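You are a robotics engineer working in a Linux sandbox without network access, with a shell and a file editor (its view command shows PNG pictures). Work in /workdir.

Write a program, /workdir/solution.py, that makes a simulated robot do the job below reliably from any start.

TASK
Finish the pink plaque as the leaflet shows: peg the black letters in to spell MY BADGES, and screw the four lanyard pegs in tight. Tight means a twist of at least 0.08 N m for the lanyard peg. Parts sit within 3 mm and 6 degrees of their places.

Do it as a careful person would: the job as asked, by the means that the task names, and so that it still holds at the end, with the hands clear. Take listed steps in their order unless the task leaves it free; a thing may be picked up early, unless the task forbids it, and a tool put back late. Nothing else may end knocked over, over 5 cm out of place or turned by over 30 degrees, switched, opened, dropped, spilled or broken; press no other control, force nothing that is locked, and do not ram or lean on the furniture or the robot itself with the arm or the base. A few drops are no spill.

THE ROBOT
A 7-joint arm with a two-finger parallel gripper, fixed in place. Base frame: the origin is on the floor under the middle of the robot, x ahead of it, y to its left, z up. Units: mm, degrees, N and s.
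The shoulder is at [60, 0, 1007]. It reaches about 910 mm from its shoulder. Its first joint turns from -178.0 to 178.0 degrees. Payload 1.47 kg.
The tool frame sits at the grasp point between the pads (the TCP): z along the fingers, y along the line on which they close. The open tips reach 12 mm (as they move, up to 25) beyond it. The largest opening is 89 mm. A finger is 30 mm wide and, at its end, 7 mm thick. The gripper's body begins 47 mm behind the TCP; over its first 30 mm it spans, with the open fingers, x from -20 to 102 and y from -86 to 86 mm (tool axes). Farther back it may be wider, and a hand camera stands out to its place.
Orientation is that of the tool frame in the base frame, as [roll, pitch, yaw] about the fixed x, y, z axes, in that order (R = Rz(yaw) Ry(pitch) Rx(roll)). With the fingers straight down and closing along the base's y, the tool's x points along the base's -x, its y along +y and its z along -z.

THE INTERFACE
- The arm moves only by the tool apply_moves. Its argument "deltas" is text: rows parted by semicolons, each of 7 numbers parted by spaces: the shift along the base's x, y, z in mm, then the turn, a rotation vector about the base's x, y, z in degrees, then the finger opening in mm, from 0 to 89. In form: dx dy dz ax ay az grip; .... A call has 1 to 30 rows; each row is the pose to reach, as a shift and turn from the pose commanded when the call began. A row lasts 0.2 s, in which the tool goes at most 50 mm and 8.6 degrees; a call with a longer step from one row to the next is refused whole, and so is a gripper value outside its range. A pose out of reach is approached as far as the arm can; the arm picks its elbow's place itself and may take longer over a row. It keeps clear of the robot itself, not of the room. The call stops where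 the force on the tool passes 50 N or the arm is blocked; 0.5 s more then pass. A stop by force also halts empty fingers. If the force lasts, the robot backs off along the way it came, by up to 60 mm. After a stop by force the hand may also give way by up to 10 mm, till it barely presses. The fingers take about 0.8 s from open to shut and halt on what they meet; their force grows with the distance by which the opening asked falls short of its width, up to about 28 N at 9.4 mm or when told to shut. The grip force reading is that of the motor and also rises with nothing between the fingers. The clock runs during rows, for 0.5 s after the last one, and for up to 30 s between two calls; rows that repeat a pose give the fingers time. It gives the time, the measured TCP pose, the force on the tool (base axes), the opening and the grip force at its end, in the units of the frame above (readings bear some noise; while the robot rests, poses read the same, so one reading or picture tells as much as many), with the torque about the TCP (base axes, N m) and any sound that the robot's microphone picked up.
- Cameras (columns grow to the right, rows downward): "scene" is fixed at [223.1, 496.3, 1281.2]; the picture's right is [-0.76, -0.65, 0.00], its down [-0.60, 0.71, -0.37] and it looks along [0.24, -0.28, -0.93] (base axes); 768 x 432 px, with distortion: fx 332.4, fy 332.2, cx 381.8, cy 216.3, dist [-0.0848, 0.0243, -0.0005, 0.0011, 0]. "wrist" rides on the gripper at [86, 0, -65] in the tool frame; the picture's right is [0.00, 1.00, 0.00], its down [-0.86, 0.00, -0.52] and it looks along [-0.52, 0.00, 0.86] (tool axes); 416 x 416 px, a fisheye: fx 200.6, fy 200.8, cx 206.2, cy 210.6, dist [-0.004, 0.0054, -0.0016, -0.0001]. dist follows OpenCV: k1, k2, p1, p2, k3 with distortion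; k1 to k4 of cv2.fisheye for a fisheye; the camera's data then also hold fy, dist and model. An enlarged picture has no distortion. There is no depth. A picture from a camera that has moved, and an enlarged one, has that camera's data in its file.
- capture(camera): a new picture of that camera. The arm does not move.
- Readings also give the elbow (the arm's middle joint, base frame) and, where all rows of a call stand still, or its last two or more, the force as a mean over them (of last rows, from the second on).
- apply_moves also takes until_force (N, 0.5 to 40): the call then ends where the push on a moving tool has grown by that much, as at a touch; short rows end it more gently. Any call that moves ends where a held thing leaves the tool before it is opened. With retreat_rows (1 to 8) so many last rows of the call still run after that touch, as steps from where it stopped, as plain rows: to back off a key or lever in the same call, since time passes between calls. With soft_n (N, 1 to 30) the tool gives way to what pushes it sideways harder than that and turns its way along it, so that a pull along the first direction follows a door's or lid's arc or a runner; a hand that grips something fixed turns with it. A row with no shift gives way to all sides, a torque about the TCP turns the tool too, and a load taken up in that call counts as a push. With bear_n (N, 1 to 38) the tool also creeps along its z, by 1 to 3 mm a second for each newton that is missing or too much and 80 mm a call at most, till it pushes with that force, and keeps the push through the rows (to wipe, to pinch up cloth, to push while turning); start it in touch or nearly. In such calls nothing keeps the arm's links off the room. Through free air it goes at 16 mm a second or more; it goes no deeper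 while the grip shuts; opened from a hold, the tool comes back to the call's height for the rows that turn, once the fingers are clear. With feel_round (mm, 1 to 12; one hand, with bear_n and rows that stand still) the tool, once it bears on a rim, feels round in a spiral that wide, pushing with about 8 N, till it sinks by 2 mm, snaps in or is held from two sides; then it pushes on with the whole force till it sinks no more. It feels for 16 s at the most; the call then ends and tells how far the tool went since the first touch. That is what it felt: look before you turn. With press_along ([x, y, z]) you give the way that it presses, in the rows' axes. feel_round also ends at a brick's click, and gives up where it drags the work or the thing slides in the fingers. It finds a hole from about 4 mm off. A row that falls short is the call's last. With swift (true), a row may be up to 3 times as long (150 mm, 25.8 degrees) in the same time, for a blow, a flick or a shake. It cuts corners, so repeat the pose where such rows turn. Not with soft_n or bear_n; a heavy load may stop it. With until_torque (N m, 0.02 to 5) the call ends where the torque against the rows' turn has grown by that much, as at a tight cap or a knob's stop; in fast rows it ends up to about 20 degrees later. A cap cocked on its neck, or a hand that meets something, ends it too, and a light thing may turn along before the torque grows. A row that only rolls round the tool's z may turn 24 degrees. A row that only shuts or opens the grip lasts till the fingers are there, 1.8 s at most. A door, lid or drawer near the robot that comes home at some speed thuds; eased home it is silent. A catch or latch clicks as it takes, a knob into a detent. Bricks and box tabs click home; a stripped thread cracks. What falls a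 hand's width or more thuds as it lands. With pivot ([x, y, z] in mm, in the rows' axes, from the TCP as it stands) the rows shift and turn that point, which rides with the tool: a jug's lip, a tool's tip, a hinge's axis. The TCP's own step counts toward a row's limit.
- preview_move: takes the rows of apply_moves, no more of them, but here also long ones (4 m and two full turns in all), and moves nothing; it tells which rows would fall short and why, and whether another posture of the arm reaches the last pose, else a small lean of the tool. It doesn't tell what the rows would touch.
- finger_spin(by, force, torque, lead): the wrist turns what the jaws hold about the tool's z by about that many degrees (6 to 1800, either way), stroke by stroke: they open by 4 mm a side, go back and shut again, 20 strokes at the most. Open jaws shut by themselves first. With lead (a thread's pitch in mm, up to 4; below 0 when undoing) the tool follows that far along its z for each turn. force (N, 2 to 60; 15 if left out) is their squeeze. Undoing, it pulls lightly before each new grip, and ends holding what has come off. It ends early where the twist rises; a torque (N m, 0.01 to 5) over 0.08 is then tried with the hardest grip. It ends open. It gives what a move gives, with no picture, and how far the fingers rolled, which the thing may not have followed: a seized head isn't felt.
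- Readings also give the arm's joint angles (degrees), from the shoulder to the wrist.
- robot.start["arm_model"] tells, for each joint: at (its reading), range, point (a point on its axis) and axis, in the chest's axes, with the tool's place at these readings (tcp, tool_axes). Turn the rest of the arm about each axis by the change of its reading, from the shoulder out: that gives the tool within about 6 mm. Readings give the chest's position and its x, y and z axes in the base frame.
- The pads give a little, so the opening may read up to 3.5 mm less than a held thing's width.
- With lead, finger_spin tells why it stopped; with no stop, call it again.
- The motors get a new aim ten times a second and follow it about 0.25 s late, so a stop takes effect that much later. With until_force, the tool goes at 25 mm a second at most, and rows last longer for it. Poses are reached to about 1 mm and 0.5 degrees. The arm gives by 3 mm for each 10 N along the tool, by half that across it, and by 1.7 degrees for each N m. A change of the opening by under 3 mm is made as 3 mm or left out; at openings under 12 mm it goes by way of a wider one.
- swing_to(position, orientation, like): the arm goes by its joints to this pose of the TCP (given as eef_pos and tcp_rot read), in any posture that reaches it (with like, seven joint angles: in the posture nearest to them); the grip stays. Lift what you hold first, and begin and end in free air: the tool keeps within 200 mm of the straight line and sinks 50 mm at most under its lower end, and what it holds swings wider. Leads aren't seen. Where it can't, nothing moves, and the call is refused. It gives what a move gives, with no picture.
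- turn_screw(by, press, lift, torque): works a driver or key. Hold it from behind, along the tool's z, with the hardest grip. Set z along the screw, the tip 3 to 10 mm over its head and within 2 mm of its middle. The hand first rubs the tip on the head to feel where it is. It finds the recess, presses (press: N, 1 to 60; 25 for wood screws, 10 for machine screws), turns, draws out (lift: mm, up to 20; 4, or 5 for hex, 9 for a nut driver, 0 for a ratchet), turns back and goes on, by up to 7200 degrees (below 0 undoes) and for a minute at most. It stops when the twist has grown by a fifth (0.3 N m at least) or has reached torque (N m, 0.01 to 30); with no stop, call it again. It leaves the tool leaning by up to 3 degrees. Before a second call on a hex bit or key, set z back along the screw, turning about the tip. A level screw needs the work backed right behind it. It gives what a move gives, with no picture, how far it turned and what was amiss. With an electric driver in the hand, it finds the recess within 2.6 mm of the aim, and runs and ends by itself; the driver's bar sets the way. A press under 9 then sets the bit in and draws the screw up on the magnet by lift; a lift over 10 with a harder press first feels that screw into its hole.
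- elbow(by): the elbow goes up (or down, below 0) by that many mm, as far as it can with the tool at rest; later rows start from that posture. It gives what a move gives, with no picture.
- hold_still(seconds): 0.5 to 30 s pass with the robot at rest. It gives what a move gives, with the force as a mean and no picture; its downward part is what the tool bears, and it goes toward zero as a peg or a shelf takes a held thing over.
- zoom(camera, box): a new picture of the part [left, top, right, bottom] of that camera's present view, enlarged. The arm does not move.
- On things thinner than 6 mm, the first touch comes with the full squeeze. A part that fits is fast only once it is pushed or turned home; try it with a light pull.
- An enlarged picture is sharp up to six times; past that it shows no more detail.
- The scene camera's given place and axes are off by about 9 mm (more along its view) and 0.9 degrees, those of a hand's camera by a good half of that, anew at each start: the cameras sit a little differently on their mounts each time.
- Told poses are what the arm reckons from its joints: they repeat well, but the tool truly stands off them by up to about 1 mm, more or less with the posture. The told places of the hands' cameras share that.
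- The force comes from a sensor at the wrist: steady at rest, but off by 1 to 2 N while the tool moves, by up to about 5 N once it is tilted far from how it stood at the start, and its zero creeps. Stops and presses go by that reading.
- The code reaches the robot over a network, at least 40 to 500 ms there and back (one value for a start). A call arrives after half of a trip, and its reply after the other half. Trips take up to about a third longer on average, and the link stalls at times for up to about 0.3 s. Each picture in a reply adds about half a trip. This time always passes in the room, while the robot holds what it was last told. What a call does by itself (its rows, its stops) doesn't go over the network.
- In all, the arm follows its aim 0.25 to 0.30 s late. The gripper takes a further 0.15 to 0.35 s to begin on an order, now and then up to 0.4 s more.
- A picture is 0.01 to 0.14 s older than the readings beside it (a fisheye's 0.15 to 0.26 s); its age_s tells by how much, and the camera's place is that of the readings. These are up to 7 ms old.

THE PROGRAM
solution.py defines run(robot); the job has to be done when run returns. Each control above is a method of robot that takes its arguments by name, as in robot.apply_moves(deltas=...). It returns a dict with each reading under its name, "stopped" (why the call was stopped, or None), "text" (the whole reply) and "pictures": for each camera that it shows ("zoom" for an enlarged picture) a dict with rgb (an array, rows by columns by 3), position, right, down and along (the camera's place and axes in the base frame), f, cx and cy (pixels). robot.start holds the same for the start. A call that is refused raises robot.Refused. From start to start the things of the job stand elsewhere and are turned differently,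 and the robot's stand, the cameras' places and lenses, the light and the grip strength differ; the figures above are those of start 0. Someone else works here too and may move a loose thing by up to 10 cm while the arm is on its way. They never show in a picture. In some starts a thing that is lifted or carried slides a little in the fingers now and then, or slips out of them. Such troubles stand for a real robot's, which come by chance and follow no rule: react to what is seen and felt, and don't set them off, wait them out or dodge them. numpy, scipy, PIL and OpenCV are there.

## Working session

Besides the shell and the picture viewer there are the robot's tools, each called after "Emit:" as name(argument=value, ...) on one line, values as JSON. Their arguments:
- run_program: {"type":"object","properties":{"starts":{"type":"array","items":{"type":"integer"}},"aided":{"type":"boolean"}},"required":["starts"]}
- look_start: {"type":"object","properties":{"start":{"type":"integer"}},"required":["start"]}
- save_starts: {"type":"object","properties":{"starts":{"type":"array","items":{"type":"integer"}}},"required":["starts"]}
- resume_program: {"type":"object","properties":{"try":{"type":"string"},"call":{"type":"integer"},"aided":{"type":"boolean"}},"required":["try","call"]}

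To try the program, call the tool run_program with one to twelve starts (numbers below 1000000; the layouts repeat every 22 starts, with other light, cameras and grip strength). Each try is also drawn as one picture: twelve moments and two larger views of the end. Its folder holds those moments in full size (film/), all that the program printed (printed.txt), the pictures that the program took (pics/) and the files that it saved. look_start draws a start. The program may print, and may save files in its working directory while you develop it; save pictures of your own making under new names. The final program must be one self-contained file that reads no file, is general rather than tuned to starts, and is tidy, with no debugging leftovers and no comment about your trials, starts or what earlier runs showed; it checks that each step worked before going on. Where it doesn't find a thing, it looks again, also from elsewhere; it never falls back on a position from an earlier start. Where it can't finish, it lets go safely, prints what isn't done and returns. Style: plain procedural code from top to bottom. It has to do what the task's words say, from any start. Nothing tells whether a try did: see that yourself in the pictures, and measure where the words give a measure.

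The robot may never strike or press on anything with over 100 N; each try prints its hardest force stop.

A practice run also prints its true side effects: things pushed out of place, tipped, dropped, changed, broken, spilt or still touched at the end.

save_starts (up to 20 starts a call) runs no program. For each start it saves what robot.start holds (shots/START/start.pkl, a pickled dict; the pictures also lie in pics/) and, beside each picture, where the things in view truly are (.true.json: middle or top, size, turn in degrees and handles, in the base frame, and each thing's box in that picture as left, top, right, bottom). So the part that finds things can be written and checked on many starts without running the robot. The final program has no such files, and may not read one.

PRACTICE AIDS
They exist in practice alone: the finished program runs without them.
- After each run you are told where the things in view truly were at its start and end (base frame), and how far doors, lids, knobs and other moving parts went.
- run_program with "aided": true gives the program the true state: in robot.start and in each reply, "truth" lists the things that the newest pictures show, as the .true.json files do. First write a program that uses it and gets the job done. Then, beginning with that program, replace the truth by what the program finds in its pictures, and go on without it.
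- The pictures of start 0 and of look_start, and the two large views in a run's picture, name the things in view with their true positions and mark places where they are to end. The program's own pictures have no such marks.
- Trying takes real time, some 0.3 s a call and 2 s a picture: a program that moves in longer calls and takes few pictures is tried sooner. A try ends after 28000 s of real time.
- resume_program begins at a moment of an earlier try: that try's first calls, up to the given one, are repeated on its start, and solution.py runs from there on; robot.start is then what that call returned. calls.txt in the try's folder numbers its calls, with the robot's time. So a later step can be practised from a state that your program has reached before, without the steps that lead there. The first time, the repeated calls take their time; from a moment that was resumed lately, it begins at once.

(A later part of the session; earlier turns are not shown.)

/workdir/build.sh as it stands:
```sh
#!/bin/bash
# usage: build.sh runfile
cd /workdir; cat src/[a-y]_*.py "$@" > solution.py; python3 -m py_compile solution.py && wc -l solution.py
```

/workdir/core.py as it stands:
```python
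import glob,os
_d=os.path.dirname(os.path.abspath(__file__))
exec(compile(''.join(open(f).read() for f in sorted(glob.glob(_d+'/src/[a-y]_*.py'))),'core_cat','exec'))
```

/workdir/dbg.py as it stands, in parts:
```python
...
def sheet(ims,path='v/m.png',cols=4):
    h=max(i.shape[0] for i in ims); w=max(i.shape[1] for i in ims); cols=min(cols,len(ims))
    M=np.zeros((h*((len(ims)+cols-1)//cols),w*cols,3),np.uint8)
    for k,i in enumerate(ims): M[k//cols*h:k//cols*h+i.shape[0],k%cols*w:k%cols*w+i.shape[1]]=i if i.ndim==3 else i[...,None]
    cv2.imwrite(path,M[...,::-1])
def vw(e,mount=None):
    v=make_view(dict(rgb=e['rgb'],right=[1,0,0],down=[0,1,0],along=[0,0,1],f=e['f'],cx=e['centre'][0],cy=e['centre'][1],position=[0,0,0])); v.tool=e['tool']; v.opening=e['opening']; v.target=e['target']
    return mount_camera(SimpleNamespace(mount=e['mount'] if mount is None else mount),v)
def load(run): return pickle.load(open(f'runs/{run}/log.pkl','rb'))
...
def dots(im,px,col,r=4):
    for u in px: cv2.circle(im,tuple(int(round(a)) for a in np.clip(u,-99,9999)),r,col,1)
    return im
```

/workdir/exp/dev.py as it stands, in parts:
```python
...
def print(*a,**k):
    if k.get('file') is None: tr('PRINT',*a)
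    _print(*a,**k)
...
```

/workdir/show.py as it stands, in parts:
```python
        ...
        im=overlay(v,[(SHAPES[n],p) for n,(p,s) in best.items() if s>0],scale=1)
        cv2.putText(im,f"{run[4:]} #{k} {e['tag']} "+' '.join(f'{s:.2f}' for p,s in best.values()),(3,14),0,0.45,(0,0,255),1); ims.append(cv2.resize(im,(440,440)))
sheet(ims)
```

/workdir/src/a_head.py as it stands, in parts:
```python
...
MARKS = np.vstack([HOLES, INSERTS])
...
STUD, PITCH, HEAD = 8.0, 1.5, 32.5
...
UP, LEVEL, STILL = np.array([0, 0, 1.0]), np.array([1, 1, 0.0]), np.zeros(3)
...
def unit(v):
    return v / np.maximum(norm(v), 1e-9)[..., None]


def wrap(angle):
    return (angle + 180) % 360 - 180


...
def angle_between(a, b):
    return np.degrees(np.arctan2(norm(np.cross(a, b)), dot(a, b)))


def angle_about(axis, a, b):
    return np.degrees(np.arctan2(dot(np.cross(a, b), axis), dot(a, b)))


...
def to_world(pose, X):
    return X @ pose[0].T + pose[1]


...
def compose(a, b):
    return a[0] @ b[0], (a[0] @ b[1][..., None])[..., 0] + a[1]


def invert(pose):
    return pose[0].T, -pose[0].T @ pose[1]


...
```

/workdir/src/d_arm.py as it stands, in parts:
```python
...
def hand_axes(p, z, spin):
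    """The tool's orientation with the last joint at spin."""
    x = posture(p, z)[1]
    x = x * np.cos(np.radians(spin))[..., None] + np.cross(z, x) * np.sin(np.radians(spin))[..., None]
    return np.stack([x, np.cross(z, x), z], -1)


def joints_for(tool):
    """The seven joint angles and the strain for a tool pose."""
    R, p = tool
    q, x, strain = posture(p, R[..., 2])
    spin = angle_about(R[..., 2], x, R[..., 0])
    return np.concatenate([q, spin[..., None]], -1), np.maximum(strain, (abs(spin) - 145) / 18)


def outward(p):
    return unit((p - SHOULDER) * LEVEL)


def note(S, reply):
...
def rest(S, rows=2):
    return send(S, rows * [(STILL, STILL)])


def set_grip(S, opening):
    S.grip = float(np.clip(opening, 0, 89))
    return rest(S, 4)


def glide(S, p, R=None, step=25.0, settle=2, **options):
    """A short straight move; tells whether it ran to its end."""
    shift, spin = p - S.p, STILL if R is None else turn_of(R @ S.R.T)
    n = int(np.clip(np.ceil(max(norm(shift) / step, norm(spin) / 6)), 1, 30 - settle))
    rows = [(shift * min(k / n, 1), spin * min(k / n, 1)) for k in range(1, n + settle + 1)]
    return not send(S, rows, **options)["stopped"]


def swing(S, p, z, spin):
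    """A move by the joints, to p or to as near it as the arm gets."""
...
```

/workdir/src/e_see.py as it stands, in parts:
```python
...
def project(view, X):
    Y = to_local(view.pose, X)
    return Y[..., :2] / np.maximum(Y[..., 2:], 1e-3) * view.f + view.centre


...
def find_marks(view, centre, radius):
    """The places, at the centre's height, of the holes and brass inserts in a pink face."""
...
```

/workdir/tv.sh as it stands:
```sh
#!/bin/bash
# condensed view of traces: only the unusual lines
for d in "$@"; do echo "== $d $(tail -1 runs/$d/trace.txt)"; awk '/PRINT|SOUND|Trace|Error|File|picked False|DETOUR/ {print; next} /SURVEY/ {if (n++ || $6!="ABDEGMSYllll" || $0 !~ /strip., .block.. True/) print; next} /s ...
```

```bash
cd /workdir && ./tv.sh 014_start2 | sed 's/ cost.*q / /'; grep -n -B14 -A3 "did not screw" runs/014_start2/trace.txt | cut -c1-150;  grep -n -B6 -A4 "slipped" runs/014_start{2,14}/trace.txt | cut -d/ -f3- | cut -c1-170
```

```text
== 014_start2 [2212s #187 c840] real 3318
[90s #22 c69] SURVEY 14 ABDEGMSYllll [] True [538.5, 352.9, 759.0]
[349s #59 c199] PRINT Setback with the G: it slipped out of the fingers.
[366s #63 c211] SURVEY 4 A*B*D*EGM*SY*llll ['strip', 'block'] True [537.6, 352.9, 758.9]
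[522s #88 c294]    plaque [1.03, 1.31, 0.06] 0.0 
[959s #91 c356] PRINT Setback with the lanyard peg: it did not screw down.
[975s #95 c366] SURVEY 4 A*B*D*E*G*M*S*Y*llll* ['strip', 'block'] True [536.2, 353.0, 759.0]
[1026s #101 c392] PRINT Setback with the lanyard peg: the plaque has moved.
[1063s #105 c415] SURVEY 4 A*B*D*E*G*M*S*Y*llll* ['strip', 'block'] True [534.9, 352.4, 759.0]
[1092s #109 c431] PRINT Setback with the lanyard peg: the plaque has moved.
[1126s #113 c453] SURVEY 4 A*B*D*E*G*M*S*Y*llll* ['strip', 'block'] True [534.6, 352.3, 759.0]
[1161s #117 c471] PRINT Setback with the lanyard peg: the plaque has moved.
[1243s #131 c528] SURVEY 14 A*B*D*E*G*M*S*Y*llll* ['strip', 'block'] True [534.8, 352.3, 759.0]
[1284s #135 c549] PRINT Setback with the lanyard peg: the plaque has moved.
[1318s #139 c571] SURVEY 4 A*B*D*E*G*M*S*Y*llll* ['strip', 'block'] True [534.7, 352.5, 759.0]
[1355s #143 c589] PRINT Setback with the lanyard peg: the plaque has moved.
[1390s #147 c610] SURVEY 4 A*B*D*E*G*M*S*Y*llll* ['strip', 'block'] True [534.0, 352.4, 759.0]
[1424s #151 c627] PRINT Setback with the lanyard peg: the plaque has moved.
[1640s #160 c694] PRINT Setback with the lanyard peg: the hand met something.
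[1657s #164 c705] SURVEY 4 A*B*D*E*G*M*S*Y*lll*l* ['strip', 'block'] True [532.7, 353.6, 759.0]
[1715s #170 c745]   touch [1.2, 0.0, 0.0] -> 6.59 F [-0.3, 0.6, 0.7]
[1859s #176 c771] SURVEY 4 A*B*D*E*G*M*S*Y*ll*l*l* ['strip', 'block'] True [533.2, 352.5, 759.0]
95-[490s #84 c278]    fit S 1.0 d [0.0, -0.0, 0.2] ang 0.2
96-[490s #84 c278]   OK S [0.3, 0.2, 0.2]
97-[490s #84 c278] MOVE lanyard peg final at [416.0, 114.0, 752.0] tilt 82.0 cost 3.8 w 25.9 theta 90.0 pitch -40.0 roll 0.0 q [0.0, 27.0, 0.0, 121.0,
98-[501s #85 c283]    fit l 0.98 d [-0.9, -0.4, 0.4] ang 0.3
99-[505s #86 c284]    fit l 0.97 d [0.2, -0.1, 0.8] ang 0.5
100-[513s #86 c289]   picked True w 26.0 of 25.9
101-[522s #87 c294]    fit l 0.93 d [0.0, 1.0, -0.1] ang 1.1
102-[522s #88 c294]    plaque [1.03, 1.31, 0.06] 0.0 
103-[529s #88 c300]   touch [6.0, 6.7, -0.0] -> 8.97 F [-1.2, 0.9, 1.2]
104-[531s #89 c302]    fit l 0.97 d [-0.0, -0.0, 0.0] ang 0.2
105-[538s #89 c308]   touch [0.0, 0.0, 0.0] -> 6.04 F [-0.5, 1.0, 0.8]
106-[549s #90 c315]    fit l 0.94 d [-0.1, 0.1, 0.2] ang 0.2
107-[956s #90 c354]   stopped: the twist at the wrist rose to the torque asked for
108-[959s #91 c356]    fit l 0.14 d [-2.7, -7.1, 11.2] ang 20.7
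109:[959s #91 c356] PRINT Setback with the lanyard peg: it did not screw down.
110-[975s #95 c366] SURVEY 4 A*B*D*E*G*M*S*Y*llll* ['strip', 'block'] True [536.2, 353.0, 759.0]
111-[982s #96 c370]    fit l 0.96 d [-0.2, -0.1, 0.1] ang 2.7
112-[998s #96 c374]   stopped: the twist at the wrist rose to the torque asked for
trace.txt-56-[322s #57 c184]    fit D 0.99 d [0.3, 0.2, 0.2] ang 0.2
trace.txt-57-[322s #57 c184]   OK D [0.6, 0.3, 0.3]
trace.txt-58-[322s #57 c184] MOVE G final at [138.0, 495.0, 754.0] tilt 4.0 cost -0.6 w 52.7 theta 60.0 pitch 0.0 roll 0.0 q [81.0, 24.0, 0.0, 119.0, 5.0, 39.0, 81.0]
trace.txt-59-[332s #58 c189]    fit G 0.9 d [-0.7, 0.6, 0.5] ang 3.6
trace.txt-60-[336s #59 c190]    fit G 0.89 d [-0.3, -0.1, -0.5] ang 0.2
trace.txt-61-[344s #59 c195]   picked True w 52.4 of 52.7
trace.txt:62:[349s #59 c199] PRINT Setback with the G: it slipped out of the fingers.
trace.txt-63-[366s #63 c211] SURVEY 4 A*B*D*EGM*SY*llll ['strip', 'block'] True [537.6, 352.9, 758.9]
trace.txt-64-[366s #63 c211] MOVE G final at [440.0, 406.0, 773.0] tilt 19.0 cost -1.0 w 51.4 theta -80.0 pitch -8.0 roll 0.0 q [48.0, 45.0, 0.0, 80.0, -2.0, 75.0, -88.0]
trace.txt-65-[377s #64 c214]    fit G 0.86 d [-1.0, 0.3, 0.4] ang 1.3
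trace.txt-66-[381s #65 c215]    fit G 0.8 d [0.0, 0.4, 0.5] ang 0.6
--
trace.txt-29-[244s #39 c142]    fit Y 1.0 d [-0.0, -0.1, 0.1] ang 0.7
trace.txt-30-[244s #39 c142]   OK Y [0.5, 0.3, 0.4]
trace.txt-31-[244s #39 c142] MOVE B final at [287.0, 317.0, 750.0] tilt 14.0 cost 0.0 w 57.1 theta 125.0 pitch -16.0 roll 0.0 q [57.0, 9.0, 0.0, 143.0, -16.0, 31.0, -2.0]
trace.txt-32-[253s #40 c147]    fit B 0.87 d [0.5, 0.5, 1.1] ang 0.5
trace.txt-33-[257s #41 c148]    fit B 0.89 d [-0.2, -0.1, 0.6] ang 2.3
trace.txt-34-[265s #41 c153]   picked True w 56.8 of 57.1
trace.txt:35:[272s #41 c157] PRINT Setback with the B: it slipped out of the fingers.
trace.txt-36-[294s #45 c171] SURVEY 4 ABDEGM*SY*llll ['strip', 'block'] True [448.3, 527.0, 758.8]
trace.txt-37-[294s #45 c171] MOVE B final at [417.0, 536.0, 770.0] tilt 16.0 cost -1.3 w 51.6 theta 90.0 pitch 0.0 roll 0.0 q [53.0, 40.0, 0.0, 93.0, 21.0, 41.0, -75.0]
trace.txt-38-[302s #46 c174]    fit B 0.92 d [0.1, -0.0, 0.3] ang 0.2
trace.txt-39-[306s #47 c175]    fit B 0.93 d [0.1, -0.0, -0.1] ang 0.3
--
trace.txt-172-[1366s #187 c813]    fit S 0.99 d [0.3, 0.0, -0.8] ang 0.6
trace.txt-173-[1366s #188 c813] PRINT Setback with the S: the plaque has moved.
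trace.txt-174-[1385s #188 c824] MOVE lanyard peg final at [637.0, 253.0, 752.0] tilt 83.0 cost 3.1 w 25.9 theta 90.0 pitch -40.0 roll 0.0 q [9.0, 60.0, 0.0, 63.0, 40.0, 7
trace.txt-175-[1401s #189 c832]    fit l 0.98 d [0.2, 0.1, 0.6] ang 0.6
trace.txt-176-[1405s #190 c833]    fit l 0.97 d [0.1, -0.1, 0.4] ang 0.0
trace.txt-177-[1413s #190 c838]   picked True w 25.7 of 25.9
trace.txt:178:[1417s #190 c841] PRINT Setback with the lanyard peg: it slipped out of the fingers.
trace.txt-179-[1435s #194 c852] SURVEY 4 A*B*D*E*G*M*SY*llll ['strip', 'block'] True [448.2, 527.0, 759.0]
trace.txt-180-[1435s #194 c852] MOVE lanyard peg final at [503.0, 410.0, 771.0] tilt 82.0 cost 3.7 w 25.9 theta 90.0 pitch -55.0 roll 0.0 q [34.0, 36.0, 0.0, 100.0, 38.0,
trace.txt-181-[1445s #195 c856]    fit l 0.91 d [0.4, -0.2, -0.1] ang 0.7
trace.txt-182-[1449s #196 c857]    fit l 0.94 d [0.1, -0.0, 0.4] ang 0.1
--
trace.txt-346-[3303s #362 c1713] MOVE S final at [211.0, 819.0, 754.0] tilt 2.0 cost 21.3 w 51.8 theta 75.0 pitch 40.0 roll 0.0 q [76.0, 72.0, 0.0, 48.0, 45.0, 32.0, -66.
trace.txt-347-[3316s #363 c1720]    fit S 0.92 d [-2.1, 1.1, 0.7] ang 1.4
trace.txt-348-[3320s #364 c1721]    fit S 0.52 d [0.4, -0.4, 1.6] ang 3.8
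trace.txt-349-[3328s #364 c1726]   picked True w 49.2 of 51.8
trace.txt-350-[3338s #365 c1733]    fit S 0.98 d [-0.7, 1.5, -3.8] ang 9.3
trace.txt-351-[3338s #366 c1733] PRINT Setback with the S: the plaque has moved.
trace.txt:352:[3340s #366 c1735] PRINT While putting it down: it slipped out of the fingers.
trace.txt-353-[3406s #380 c1782] SURVEY 14 A*B*D*E*G*M*SY*l*l*l*l* ['strip', 'block'] True [444.5, 529.2, 759.1]
trace.txt-354-[3406s #380 c1782] MOVE S final at [613.0, 425.0, 772.0] tilt 28.0 cost 2.5 w 51.6 theta -95.0 pitch -32.0 roll 0.0 q [37.0, 54.0, 0.0, 66.0, 3.0, 56.0, 117
trace.txt-355-[3426s #381 c1789]    fit S 0.99 d [0.1, 0.0, 0.2] ang 0.6
trace.txt-356-[3430s #382 c1790]    fit S 0.98 d [-0.1, -0.1, 0.2] ang 0.3
```

```bash
cd /workdir && export OMP_NUM_THREADS=1 OPENBLAS_NUM_THREADS=1 && cat > showm.py <<'E'
import sys
from dbg import *
ims=[]
for a in sys.argv[1:]:
    run,ks=a.split(':'); L=load(run)[0]
    for k in map(int,ks.split(',')):
        e=L[k-1]; v=vw(e); P=e['plaque']
        im=np.ascontiguousarray(e['rgb']).copy()
        found=find_marks(v,v.target*LEVEL+P[1]*UP,150)
        dots(im,project(v,to_world(P,MARKS)),(0,255,0),3); dots(im,project(v,found),(255,0,0),7)
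        off=cKDTree(to_world(P,MARKS)[:,:2]).query(found[:,:2])[0] if len(found) else []
        print(run,k,np.round(off,1),'elev',[int(90-angle_between(v.pose[1]-X,UP)) for X in found])
        cv2.putText(im,f"{run[4:]} #{k} {e['tag']}",(3,14),0,0.45,(0,0,255),1); ims.append(cv2.resize(im,(440,440)))
sheet(ims)
E
grep -h "plaque has moved" runs/014_start{7,9}/trace.txt; grep -h "plaque has moved" runs/014_start14/trace.txt | head -3; python3 showm.py 014_start2:101,109 014_start9:91 014_start14:188,366 014_start1:86 014_start10:92,99
```

```text
[826s #90 c331] PRINT Setback with the lanyard peg: the plaque has moved.
[585s #91 c332] PRINT Setback with the lanyard peg: the plaque has moved.
[534s #84 c308] PRINT Setback with the S: the plaque has moved.
[600s #92 c350] PRINT Setback with the S: the plaque has moved.
[671s #100 c393] PRINT Setback with the S: the plaque has moved.
014_start2 101 [154.9 129.4 140.8] elev [46, 47, 49]
014_start2 109 [156.1 130.3 141.2] elev [45, 47, 49]
014_start9 91 [68.2] elev [48]
014_start14 188 [  0.2 112.3 115.1] elev [47, 52, 52]
014_start14 366 [122.8] elev [48]
014_start1 86 [3.4 2. ] elev [75, 48]
014_start10 92 [1.7] elev [74]
014_start10 99 [1.8] elev [71]
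```

View /workdir/v/m.png

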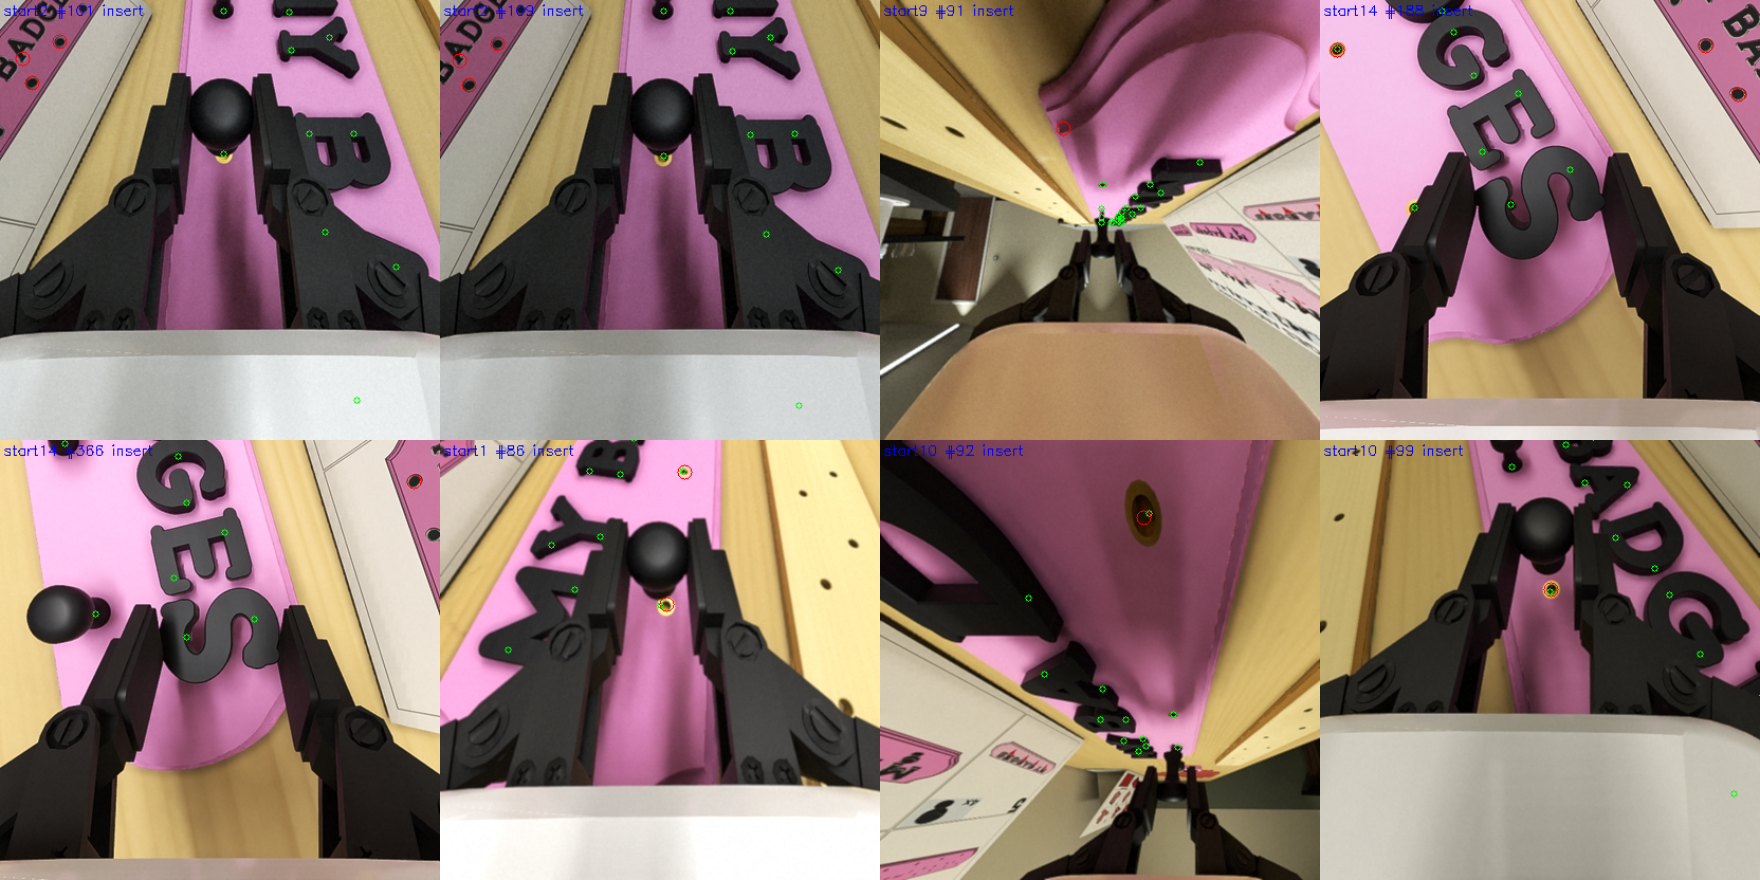

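```bash
cd /workdir && export OMP_NUM_THREADS=1 OPENBLAS_NUM_THREADS=1 && sed -n '/^\[8[0-9][0-9]s/,$p' runs/014_start7/trace.txt | head -48 | cut -c1-175; echo; grep -B12 -A8 "^\[656s" runs/014_start4/trace.txt | cut -c1-175 | head -24; echo;  grep -B9 "sits badly" runs/014_start9/trace.txt | cut -c1-175
```

```text
[802s #87 c320]    fit l 0.96 d [-0.1, -0.2, 0.4] ang 0.1
[807s #88 c321]    fit l 0.95 d [0.0, -0.1, 0.2] ang 0.0
[816s #88 c326]   picked True w 25.9 of 25.9
[826s #89 c331]    fit l 0.78 d [-0.0, 0.2, 0.1] ang 0.5
[826s #90 c331] PRINT Setback with the lanyard peg: the plaque has moved.
[869s #94 c351] SURVEY 4 A*B*D*E*G*M*S*Y*llll* ['strip', 'block'] True [556.6, 327.0, 758.2]
[869s #94 c351] MOVE lanyard peg final at [540.0, -19.0, 751.0] tilt 82.0 cost 4.1 w 25.9 theta 90.0 pitch -45.0 roll 0.0 q [-17.0, 35.0, 0.0, 105.0, 34.0, 67.0, -144.0]
[878s #95 c355]    fit l 0.96 d [5.1, 1.9, 0.0] ang 3.7
[883s #96 c356]    fit l 0.97 d [-0.1, -0.1, 0.6] ang 0.6
[893s #96 c361]   picked True w 25.5 of 25.9
[903s #97 c366]    fit l 0.87 d [-0.2, -0.2, -0.1] ang 2.0
[903s #98 c366]    plaque [-0.02, 0.49, 0.01] 0.0 
[909s #98 c369]   touch [-6.4, -6.3, -0.0] -> 9.28 F [-0.7, 0.2, 0.2]
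[911s #99 c371]    fit l 0.95 d [0.0, 0.3, 0.1] ang 1.1
[921s #99 c377]   touch [0.0, 0.0, 0.0] -> 6.46 F [-1.0, 0.6, -0.1]
[933s #100 c384]    fit l 0.94 d [-0.1, 0.3, -0.1] ang 0.3
[1050s #100 c389]   stopped: the twist at the wrist rose to the torque asked for
[1054s #101 c391]    fit l 0.99 d [-1.7, -2.1, -6.1] ang 0.2
[1054s #101 c391]   OK peg
[1054s #101 c391] MOVE lanyard peg final at [505.0, 30.0, 751.0] tilt 83.0 cost 4.8 w 25.9 theta 90.0 pitch -40.0 roll 0.0 q [22.0, 30.0, 0.0, 115.0, -40.0, 66.0, 147.0]
[1063s #102 c396]    fit l 0.98 d [-0.0, -0.3, -0.0] ang 0.2
[1068s #103 c397]    fit l 0.96 d [0.1, -0.1, -0.5] ang 0.0
[1078s #103 c402]   picked True w 25.9 of 25.9
[1088s #104 c409]    fit l 0.69 d [0.3, -0.3, 0.2] ang 1.1
[1088s #104 c409]    fit l 0.69 d [3.0, -3.1, 4.7] ang 1.1
[1088s #104 c409]    fit l 0.69 d [0.3, -0.4, -0.4] ang 15.0
[1088s #104 c409]    fit l 0.62 d [3.2, -3.3, 4.2] ang 13.9
[1088s #104 c409]    fit l 0.69 d [0.1, -0.2, 0.7] ang 13.0
[1088s #104 c409]    fit l 0.69 d [2.9, -3.0, 5.2] ang 13.0
[1088s #104 c409]    fit l 0.67 d [0.4, -0.5, -0.9] ang 28.1
[1088s #104 c409]    fit l 0.56 d [3.6, -3.7, 3.6] ang 24.6
[1088s #104 c409]    fit l 0.57 d [-1.3, 1.3, 0.9] ang 20.5
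[1088s #104 c409]    fit l 0.54 d [-5.3, 5.6, 1.8] ang 7.0
[1088s #105 c409]    plaque [0.0, 0.0, 0.0] 0.0 none
[1097s #105 c414]   touch [-6.4, -6.3, -0.0] -> 8.92 F [-1.3, 0.1, 0.2]
[1100s #106 c416]    fit l 0.75 d [0.0, -0.1, -0.0] ang 0.6
[1110s #106 c422]   touch [0.0, 0.0, 0.0] -> 6.04 F [-0.9, 0.4, 0.2]
[1123s #107 c429]    fit l 0.96 d [0.4, 0.1, 0.1] ang 0.7
[1240s #107 c434]   stopped: the twist at the wrist rose to the torque asked for
[1244s #108 c436]    fit l 0.97 d [-2.0, 0.4, -5.7] ang 0.3
[1244s #108 c436]   OK peg
[1244s #108 c436] MOVE lanyard peg final at [771.0, 73.0, 750.0] tilt 83.0 cost 7.0 w 25.9 theta -80.0 pitch 85.0 roll 0.0 q [3.0, 62.0, 0.0, 56.0, 10.0, 58.0, 13.0]
[1253s #109 c441]    fit l 0.97 d [-0.7, 0.3, -0.1] ang 0.3
[1257s #110 c442]    fit l 0.93 d [0.2, -0.1, 0.4] ang 0.2
[1267s #110 c447]   picked True w 25.5 of 25.9
[1278s #111 c454]    fit l 0.84 d [0.2, -0.3, 0.3] ang 0.6
[1278s #112 c454]    plaque [0.08, -0.09, -0.0] 0.0 
[1285s #112 c458]   touch [-6.4, -6.3, -0.0] -> 9.73 F [-0.6, 1.1, 0.6]

[585s #81 c285]    fit S 0.99 d [0.2, 0.1, 0.1] ang 0.4
[585s #81 c285]   OK S [0.4, -0.0, 0.3]
[585s #81 c285] MOVE lanyard peg final at [527.0, -64.0, 752.0] tilt 82.0 cost 3.4 w 25.9 theta 90.0 pitch -45.0 roll 0.0 q [-20.0, 39.0, 0.0, 97.0, 24.0, 75.0, -152.0]
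[597s #82 c291]    fit l 0.96 d [-0.1, -0.1, 0.0] ang 0.5
[601s #83 c292]    fit l 0.98 d [-0.0, -0.1, 0.3] ang 0.1
[611s #83 c297]   picked True w 25.5 of 25.9
[622s #84 c304]    fit l 0.92 d [-0.1, -0.2, 0.1] ang 0.6
[622s #85 c304]    plaque [0.0, 0.0, 0.0] 0.0 none
[632s #85 c310]   touch [-6.1, -6.6, -0.0] -> 8.8 F [-0.2, -1.0, -0.6]
[634s #86 c312]    fit l 0.92 d [-0.0, 0.0, -0.0] ang 0.1
[644s #86 c318]   touch [0.0, 0.0, 0.0] -> 8.8 F [-0.1, -1.0, -0.6]
[646s #87 c320]    fit l 0.91 d [-0.0, 0.0, 0.0] ang 0.1
[656s #87 c326]   touch [1.2, 0.0, 0.0] -> 8.77 F [-0.3, -1.0, -0.6]
[658s #88 c328]    fit l 0.95 d [-0.0, 0.0, 0.0] ang 0.2
[667s #88 c334]   touch [0.6, 1.0, 0.0] -> 8.98 F [-0.1, -1.1, -0.6]
[670s #89 c336]    fit l 0.94 d [-0.0, -0.0, 0.0] ang 0.1
[679s #89 c342]   touch [-0.6, 1.0, 0.0] -> 8.9 F [-0.2, -1.1, -0.5]
[681s #90 c344]    fit l 0.94 d [-0.0, 0.0, 0.0] ang 0.0
[691s #90 c350]   touch [-1.2, 0.0, 0.0] -> 8.7 F [-0.4, -1.2, -0.3]
[693s #91 c352]    fit l 0.92 d [0.0, 0.0, 0.0] ang 0.4
[702s #91 c358]   touch [-0.6, -1.0, 0.0] -> 9.03 F [-0.1, -1.0, -0.6]

[510s #83 c287]    fit l 0.5 d [1.9, 1.4, -1.2] ang 0.8
[510s #83 c287]    fit l 0.5 d [4.7, 3.4, 3.6] ang 1.0
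[510s #83 c287]    fit l 0.65 d [0.0, 0.0, 0.3] ang 13.4
[510s #83 c287]    fit l 0.65 d [2.9, 2.1, 5.1] ang 13.3
[510s #83 c287]    fit l 0.48 d [1.7, 1.3, -1.4] ang 13.2
[510s #83 c287]    fit l 0.5 d [4.4, 3.3, 3.5] ang 13.2
[510s #83 c287]    fit l 0.34 d [-1.4, -1.0, 0.1] ang 2.2
[510s #83 c287]    fit l 0.46 d [-6.8, -4.8, 0.2] ang 15.5
[514s #83 c290]   touch [0.0, 0.0, 0.0] -> 9.12 F [-0.2, 0.2, 0.9]
[515s #83 c291] PRINT Setback with the lanyard peg: it sits badly in the fingers.
--
[662s #98 c373]    fit l 0.51 d [-0.0, 0.2, -0.2] ang 15.5
[662s #98 c373]    fit l 0.51 d [2.9, 2.1, 4.7] ang 15.5
[662s #98 c373]    fit l 0.51 d [0.4, 0.5, 0.8] ang 12.5
[662s #98 c373]    fit l 0.51 d [3.3, 2.4, 5.7] ang 12.5
[662s #98 c373]    fit l 0.51 d [-0.4, -0.0, -0.5] ang 29.5
[662s #98 c373]    fit l 0.22 d [7.6, 4.8, -0.5] ang 3.2
[662s #98 c373]    fit l 0.2 d [1.2, 1.1, 1.6] ang 2.7
[662s #98 c373]    fit l 0.42 d [-9.3, -6.3, -1.0] ang 19.4
[662s #99 c373]    plaque [-0.0, 0.0, 0.0] 0.0 none
[662s #99 c373] PRINT Setback with the lanyard peg: it sits badly in the fingers.
```

```bash
cd /workdir && export OMP_NUM_THREADS=1 OPENBLAS_NUM_THREADS=1 && sed -n '/^\[1285s/,$p' runs/014_start7/trace.txt | grep -v " fit " | awk '/touch/ {printf "%s ", $(NF-4); next} {print substr($0,1,150)}' | head -40; python3 showm.py 014_start7:111,112,113,116 014_start4:84,85,86,97 014_start9:82,83,98,99 >/dev/null; cp v/m.png v/m2.png
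```

```text
9.73 9.79 10.28 10.31 10.19 10.22 10.22 10.14 10.15 10.37 10.12 10.15 10.23 9.76 [1432s #125 c556] PRINT Setback with the lanyard peg: it would not go into its holes.
[1477s #129 c578] SURVEY 4 A*B*D*E*G*M*S*Y*ll*l*l* ['strip', 'block'] True [554.2, 326.2, 758.2]
[1477s #129 c578] MOVE lanyard peg final at [772.0, 78.0, 750.0] tilt 83.0 cost 8.2 w 25.9 theta -80.0 pitch 85.0 roll 0.0 q [3.0, 63.0, 0.0, 53.0, 11
[1501s #131 c588]   picked True w 25.9 of 25.9
[1512s #133 c595]    plaque [-0.2, 0.14, 0.0] 0.0 
8.64 8.34 9.66 10.49 9.79 10.16 9.89 11.0 10.6 10.66 9.36 9.78 9.13 10.17 [1666s #146 c698] PRINT Setback with the lanyard peg: it would not go into its holes.
[1710s #150 c720] SURVEY 4 A*B*D*E*G*M*S*Y*ll*l*l* ['strip', 'block'] True [554.2, 326.4, 758.2]
[1710s #150 c720] MOVE lanyard peg final at [773.0, 79.0, 750.0] tilt 83.0 cost 9.4 w 25.9 theta -80.0 pitch 85.0 roll 0.0 q [3.0, 64.0, 0.0, 51.0, 11
[1734s #152 c730]   picked True w 25.9 of 25.9
[1745s #154 c737]    plaque [-0.27, -0.31, -0.0] 0.0 
9.16 9.87 8.95 9.01 9.54 9.99 9.59 8.81 9.42 9.18 9.65 9.89 9.96 9.11 [1898s #167 c838] PRINT Setback with the lanyard peg: it would not go into its holes.
[2009s #181 c898] SURVEY 14 A*B*D*E*G*M*S*Y*ll*l*l* ['strip', 'block'] True [554.8, 326.3, 758.2]
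[2009s #181 c898] MOVE lanyard peg final at [772.0, 79.0, 751.0] tilt 82.0 cost 10.1 w 25.9 theta -80.0 pitch 85.0 roll 0.0 q [3.0, 62.0, 0.0, 55.0, 1
[2045s #183 c913]   picked True w 25.9 of 25.9
[2058s #185 c920]    plaque [-0.03, 0.31, 0.0] 0.0 
10.51 10.42 9.39 10.14 9.95 9.58 10.29 10.17 9.96 9.97 10.09 10.28 10.01 9.94 [2224s #198 c1031] PRINT Setback with the lanyard peg: it would not go into its holes.
[2270s #202 c1054] SURVEY 4 A*B*D*E*G*M*S*Y*ll*l*l* ['strip', 'block'] True [554.8, 326.6, 758.2]
[2270s #202 c1054] MOVE lanyard peg final at [771.0, 79.0, 751.0] tilt 82.0 cost 11.1 w 25.9 theta -80.0 pitch 85.0 roll 0.0 q [3.0, 62.0, 0.0, 55.0, 
[2294s #204 c1064]   picked True w 25.9 of 25.9
[2305s #206 c1071]    plaque [-0.19, -0.05, -0.0] -0.0 
10.75 10.67 10.03 11.02 11.01 10.32 10.63 10.51 10.63 9.65 11.01 10.47 10.46 11.0 [2452s #219 c1169] PRINT Setback with the lanyard peg: it would not go into its holes.
[2495s #223 c1192] SURVEY 4 AB*D*E*G*M*S*Y*ll*l*l* ['strip', 'block'] True [554.7, 326.7, 758.2]
[2495s #223 c1192] MOVE lanyard peg final at [771.0, 79.0, 749.0] tilt 83.0 cost 12.1 w 25.9 theta -80.0 pitch 85.0 roll 0.0 q [3.0, 63.0, 0.0, 54.0, 
[2519s #225 c1202]   picked True w 25.9 of 25.9
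[2530s #227 c1209]    plaque [-0.48, -0.12, -0.0] -0.0 
9.24 9.11 9.15 9.61 8.85 9.88 10.33 9.16 9.16 9.14 10.0 9.44 9.67 9.38 [2688s #240 c1314] PRINT Setback with the lanyard peg: it would not go into its holes.
[2732s #244 c1337] SURVEY 4 A*B*D*E*G*M*S*Y*ll*l*l* ['strip', 'block'] True [554.6, 326.5, 758.2]
[2732s #244 c1337] MOVE lanyard peg DETOUR at [769.0, 79.0, 752.0] tilt 85.0 cost 1.2 w 25.9 theta -90.0 pitch 95.0 roll 0.0 q [7.0, 57.0, 0.0, 67.0, 
[2763s #246 c1350]   picked True w 25.5 of 25.9
[2777s #246 c1357] MOVE lanyard peg final at [582.0, 61.0, 767.0] tilt 82.0 cost 3.2 w 25.9 theta 90.0 pitch -25.0 roll 0.0 q [-14.0, 48.0, 0.0, 89.0,
[2806s #248 c1370]   picked True w 25.5 of 25.9
[2816s #250 c1377]    plaque [0.06, 0.05, -0.0] 0.0 
9.58 6.83 [2968s #252 c1402]   stopped: the twist at the wrist rose to the torque asked for
[2972s #253 c1404]   OK peg
[2992s #257 c1415] SURVEY 4 A*B*D*E*G*M*S*Y*l*l*l*l* ['strip', 'block'] True [554.4, 325.7, 758.2]
[2992s #257 c1415] PRINT All letters are in and all pegs are tight.
[2992s #257 c1415] real 4274
```

View /workdir/v/m2.png

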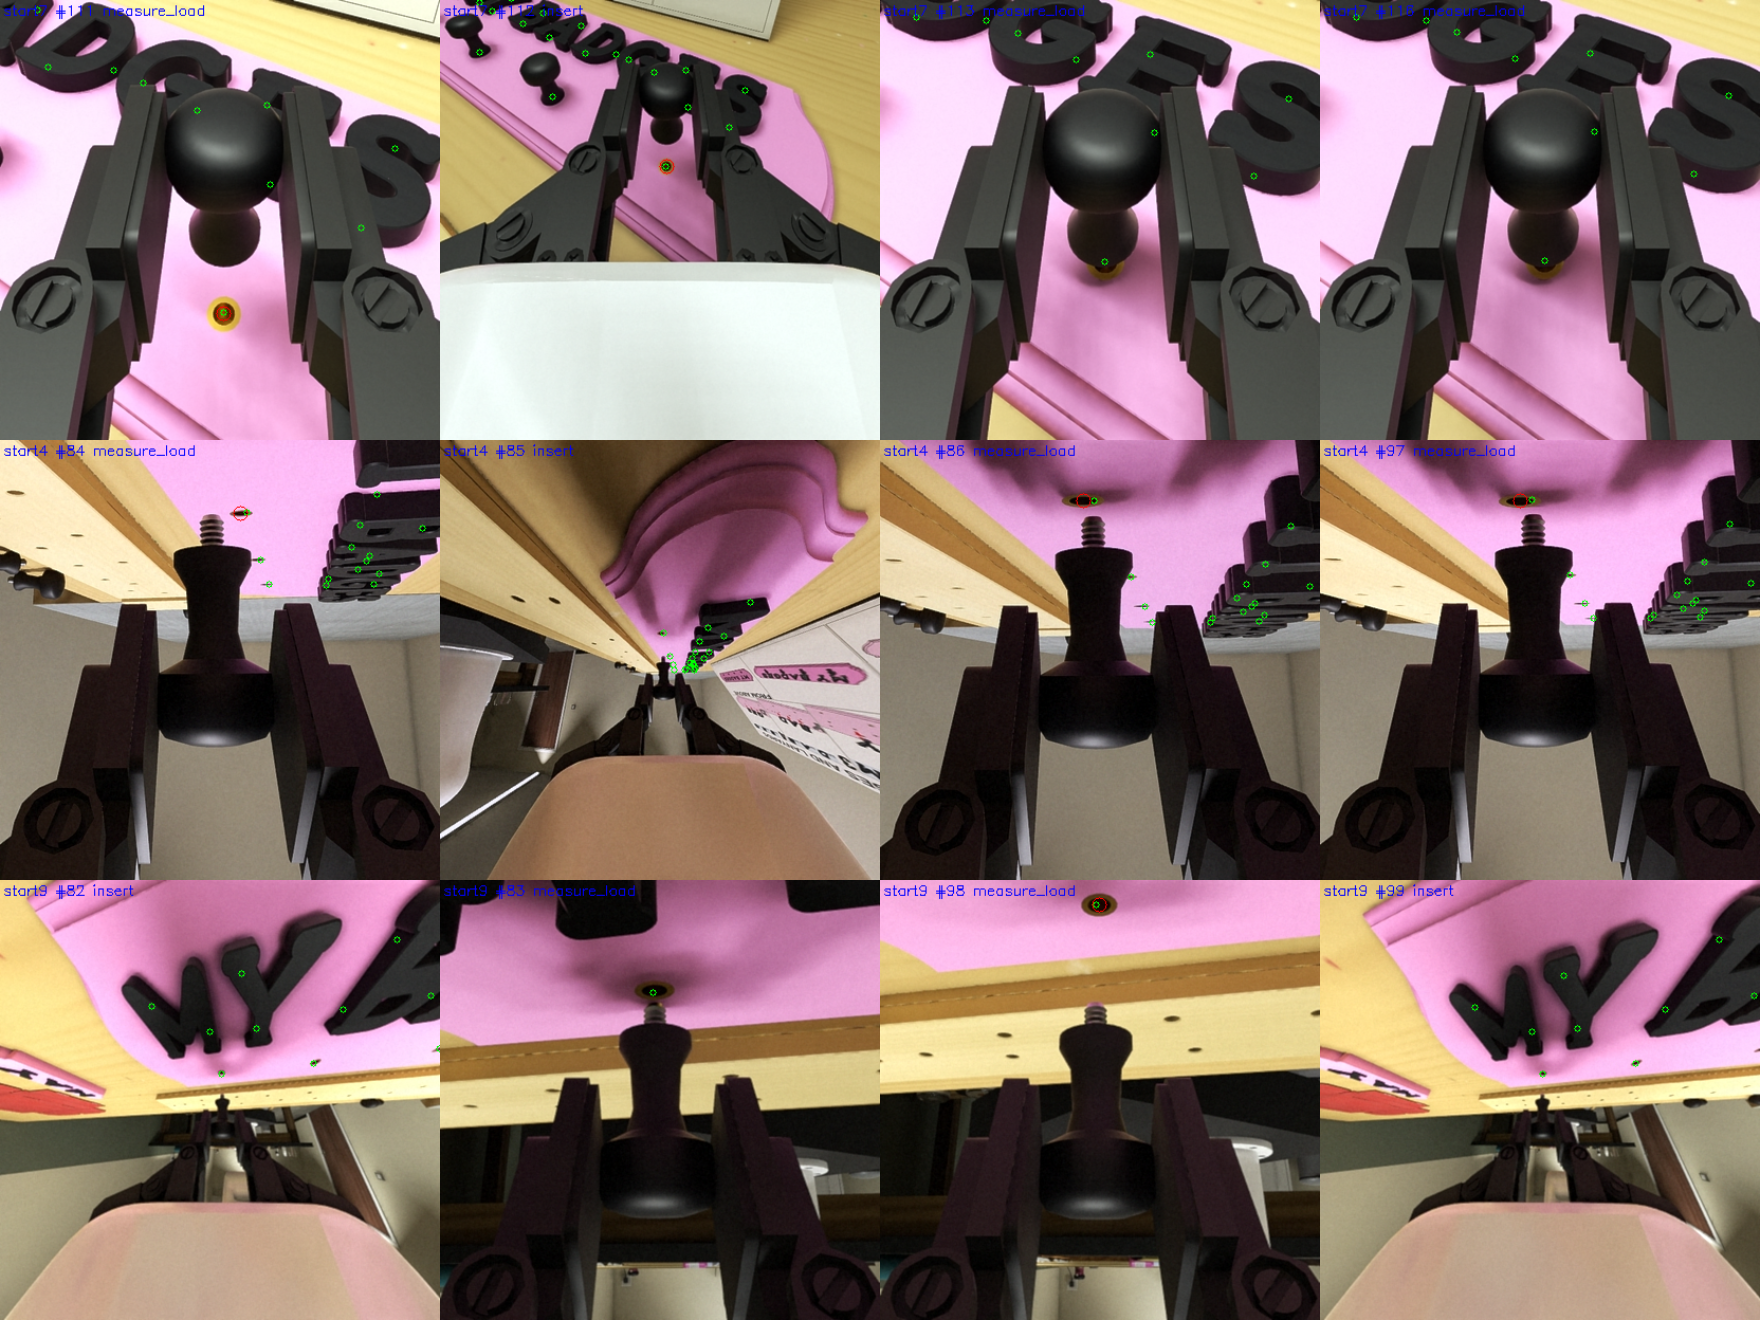

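```bash
cd /workdir && export OMP_NUM_THREADS=1 OPENBLAS_NUM_THREADS=1 && ls runs/014_start7/film; python3 - <<'E'
from dbg import *
for run,ks in (('014_start7',(113,114,134,155,251)),('014_start3' if 0 else '013_start3',(125,132)),('013_start6',(83,90,97,104))):
    L=load(run)[0]
    for k in ks:
        e=L[k-1]; n,p,s=max(e['fits'],key=lambda f:f[2]); T=e['tool']; q,st=joints_for(T)
        h=compose(invert(T),p); 
        print(run,k,e['tag'],'q',np.round(q),round(float(st),2),'tool z',np.round(T[0][:,2],2),'x',np.round(T[0][:,0],2),'tcp',np.round(T[1]),'head in tool',np.round(to_world(h,HEAD*UP),1),'tilt',round(angle_between(p[0][:,2],UP),1))
E
```

```text
00_0s.png
01_53s.png
02_126s.png
03_245s.png
04_375s.png
05_578s.png
06_1002s.png
07_1257s.png
08_1546s.png
09_1903s.png
10_2596s.png
11_2993s.png
014_start7 113 measure_load q [  -7.   48.    0.  104.   95.   82. -153.] 0.45 tool z [ 0.27  0.96 -0.09] x [0.02 0.09 1.  ] tcp [634. 160. 806.] head in tool [ 0.1  0.1 20.2] tilt 0.2
014_start7 114 measure_load q [  -8.   49.    0.  104.   95.   82. -153.] 0.43 tool z [ 0.27  0.96 -0.08] x [0.02 0.08 1.  ] tcp [634. 160. 805.] head in tool [ 0.2  0.1 20.2] tilt 0.5
014_start7 134 measure_load q [  -7.   48.    0.  104.   94.   81. -152.] 0.39 tool z [ 0.26  0.96 -0.1 ] x [0.03 0.09 1.  ] tcp [634. 160. 806.] head in tool [-0.1  0.1 20. ] tilt 0.0
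014_start7 155 measure_load q [  -7.   48.    0.  104.   94.   81. -153.] 0.42 tool z [ 0.26  0.96 -0.1 ] x [0.02 0.1  0.99] tcp [634. 161. 805.] head in tool [ 0.4  0.1 19.4] tilt 0.6
014_start7 251 measure_load q [ 26.  43.   0.  81. -25.  67. -56.] 0.0 tool z [ 0.04 -0.41 -0.91] x [-0.07  0.91 -0.42] tcp [638. 192. 816.] head in tool [-6.7  0.1 17.3] tilt 0.3
013_start3 125 measure_load q [   4.   56.    0.   85.   82.   84. -140.] 0.0 tool z [-0.1   0.98 -0.17] x [-0.01  0.17  0.98] tcp [630. 273. 807.] head in tool [ 0.1  0.2 16.9] tilt 0.4
013_start3 132 measure_load q [  -3.   61.    0.   75.   83.   82. -136.] 0.0 tool z [ 0.07  0.98 -0.18] x [0.01 0.18 0.98] tcp [702. 196. 807.] head in tool [-0.2  0.2 17.5] tilt 0.8
013_start6 83 measure_load q [ 78.  51.   0.  86. -57.  91. 142.] 0.0 tool z [ 0.73 -0.57 -0.36] x [ 0.29 -0.22  0.93] tcp [364. 449. 811.] head in tool [-0.2  0.3 17.1] tilt 0.4
013_start6 90 measure_load q [  17.   47.    0.   93.   59.   89. -144.] 0.0 tool z [-0.62  0.7  -0.35] x [-0.23  0.26  0.94] tcp [460. 343. 810.] head in tool [ 0.2  0.2 18.2] tilt 0.5
013_start6 97 measure_load q [   3.   50.    0.   96.   69.   91. -148.] 0.18 tool z [-0.36  0.91 -0.19] x [-0.08  0.17  0.98] tcp [526. 256. 808.] head in tool [ 0.3  0.2 18. ] tilt 0.6
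013_start6 104 measure_load q [  -5.   56.    0.   78.   58.   93. -140.] 0.0 tool z [-0.34  0.87 -0.35] x [-0.13  0.32  0.94] tcp [599. 170. 805.] head in tool [ 6.9  0.2 20.1] tilt 0.3
```

```bash
cd /workdir && cat > exp/e6.py <<'E'
def run(robot):
    S = SimpleNamespace(robot=robot, grip=30.0, load=None)
    note(S, robot.start); set_grip(S,30)
    z=unit(np.array([0.27,0.96,-0.09])); p=np.array([634.,160,806])
    swing(S,np.array([500.,250,950]),-UP,-100.)
    for s in (0.3,0.6,1.0):
        swing(S,p+130*UP,unit(-UP*(1-s)+z*s),-153.)
    R=hand_axes(p,z,-153.)
    glide(S,p+20*UP,R)
    for h in range(10,-25,-3):
        ok=glide(S,p+h*UP,R,step=2,until_force=3); r=rest(S,3)
        print(h,ok,np.round(S.p,1),np.round(S.force,1),np.round(r['ft_torque'],2),np.round(r['joint angles']))
        if not ok: break
    robot.capture(camera='scene')
E
./build.sh exp/e6.py
```

```text
1606 solution.py
```

Emit:
run_program(starts=[7], aided=true)

```text
start 7: the program ran to its end; ended at 27 s after 13 calls; force stops 0; side effects: plaque a is still touched; picture: runs/015_start7/film.png
truly, at the start (base frame, mm): pink badge plaque middle [557.0, 329.0, 750.0], turned -46.0 degrees; thick letter m middle [387.0, 257.0, 758.0], turned -51.0 degrees; thick letter y middle [467.0, 71.0, 749.0], turned -65.0 degrees; thick letter b middle [381.0, 165.0, 747.0], turned 36.0 degrees; thick letter a middle [593.0, 50.0, 758.0], turned -58.0 degrees; thick letter d middle [540.0, 103.0, 758.0], turned -38.0 degrees; thick letter g middle [169.0, 482.0, 750.0], turned 83.0 degrees; thick letter e middle [352.0, 359.0, 753.0], turned -151.0 degrees; thick letter s middle [257.0, 275.0, 750.0], turned 118.0 degrees; lanyard peg middle [504.0, 23.0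, 751.0], turned -175.0 degrees; lanyard peg middle [577.0, -50.0, 751.0], turned 180.0 degrees; lanyard peg middle [765.0, 77.0, 751.0], turned -117.0 degrees; lanyard peg middle [539.0, -10.0, 751.0], turned -175.0 degrees; drying block middle [674.0, -30.0, 748.0], turned -45.0 degrees; drying strip middle [412.0, 231.0, 748.0], turned -45.0 degrees
truly, at the end (base frame, mm): pink badge plaque middle [557.0, 329.0, 750.0], turned -46.0 degrees; thick letter m middle [387.0, 257.0, 758.0], turned -51.0 degrees; thick letter y middle [467.0, 71.0, 749.0], turned -65.0 degrees; thick letter b middle [381.0, 165.0, 747.0], turned 36.0 degrees; thick letter a middle [593.0, 50.0, 759.0], turned -58.0 degrees; thick letter d middle [540.0, 103.0, 758.0], turned -38.0 degrees; thick letter g middle [169.0, 482.0, 750.0], turned 83.0 degrees; thick letter e middle [352.0, 359.0, 753.0], turned -151.0 degrees; thick letter s middle [257.0, 275.0, 750.0], turned 118.0 degrees; lanyard peg middle [504.0, 23.0, 751.0], turned -175.0 degrees; lanyard peg middle [577.0, -50.0, 751.0], turned 180.0 degrees; lanyard peg middle [765.0, 77.0, 751.0], turned -117.0 degrees; lanyard peg middle [539.0, -10.0, 751.0], turned -175.0 degrees; drying strip middle [412.0, 231.0, 748.0], turned -45.0 degrees; plaque leaflet middle [697.0, 504.0, 873.0], turned -40.0 degrees
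10 True [634.5 159.6 815.7] [-0.1  0.8  0.1] [-0.01 -0.01 -0.04] [  -9.   46.    2.  105.   94.   80. -152.]
7 True [633.2 159.9 813.3] [-0.1  0.7 -0.1] [ 0.02 -0.01 -0.03] [  -9.   47.    2.  105.   94.   81. -152.]
4 False [634.2 160.2 812.6] [-0.4  0.8  0.7] [-0.08  0.02 -0.07] [  -9.   47.    2.  105.   94.   80. -153.]
```

```bash
cd /workdir && cat > exp/e6.py <<'E'
def run(robot):
    S = SimpleNamespace(robot=robot, grip=30.0, load=None)
    note(S, robot.start); set_grip(S,30)
    import pickle; out=[]
    cam=robot.start['pictures']['scene']; eye=np.array(cam['position'])
    mid=np.array([380.,240,900]); ray=unit(mid-eye)
    z=unit(np.cross(ray,UP)); z=z if z@outward(mid)>-0.2 else -z
    z=unit(np.array([0.87,0.5,-0.0])); z=unit(z-ray*(z@ray)); p=mid+130*z
    swing(S,np.array([500.,250,1000]),-UP,0.)
    swing(S,p,z,0.)
    x0=hand_axes(p,z,0.)[:,0]; base=angle_about(z,x0,np.cross(ray,z))
    for a in (0,90,180):
        sp=wrap(base+a-90*(base>0)*2)
        swing(S,p,z,float(np.clip(sp,-170,170)))
        r=robot.zoom(camera='scene',box=[250,60,560,370])['pictures']['zoom']
        out.append((r,S.R,S.p)); print(sp,S.p,np.round(S.R.T@ray,2))
    pickle.dump(out,open('hand.pkl','wb'))
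E
./build.sh exp/e6.py
```

```text
1609 solution.py
```

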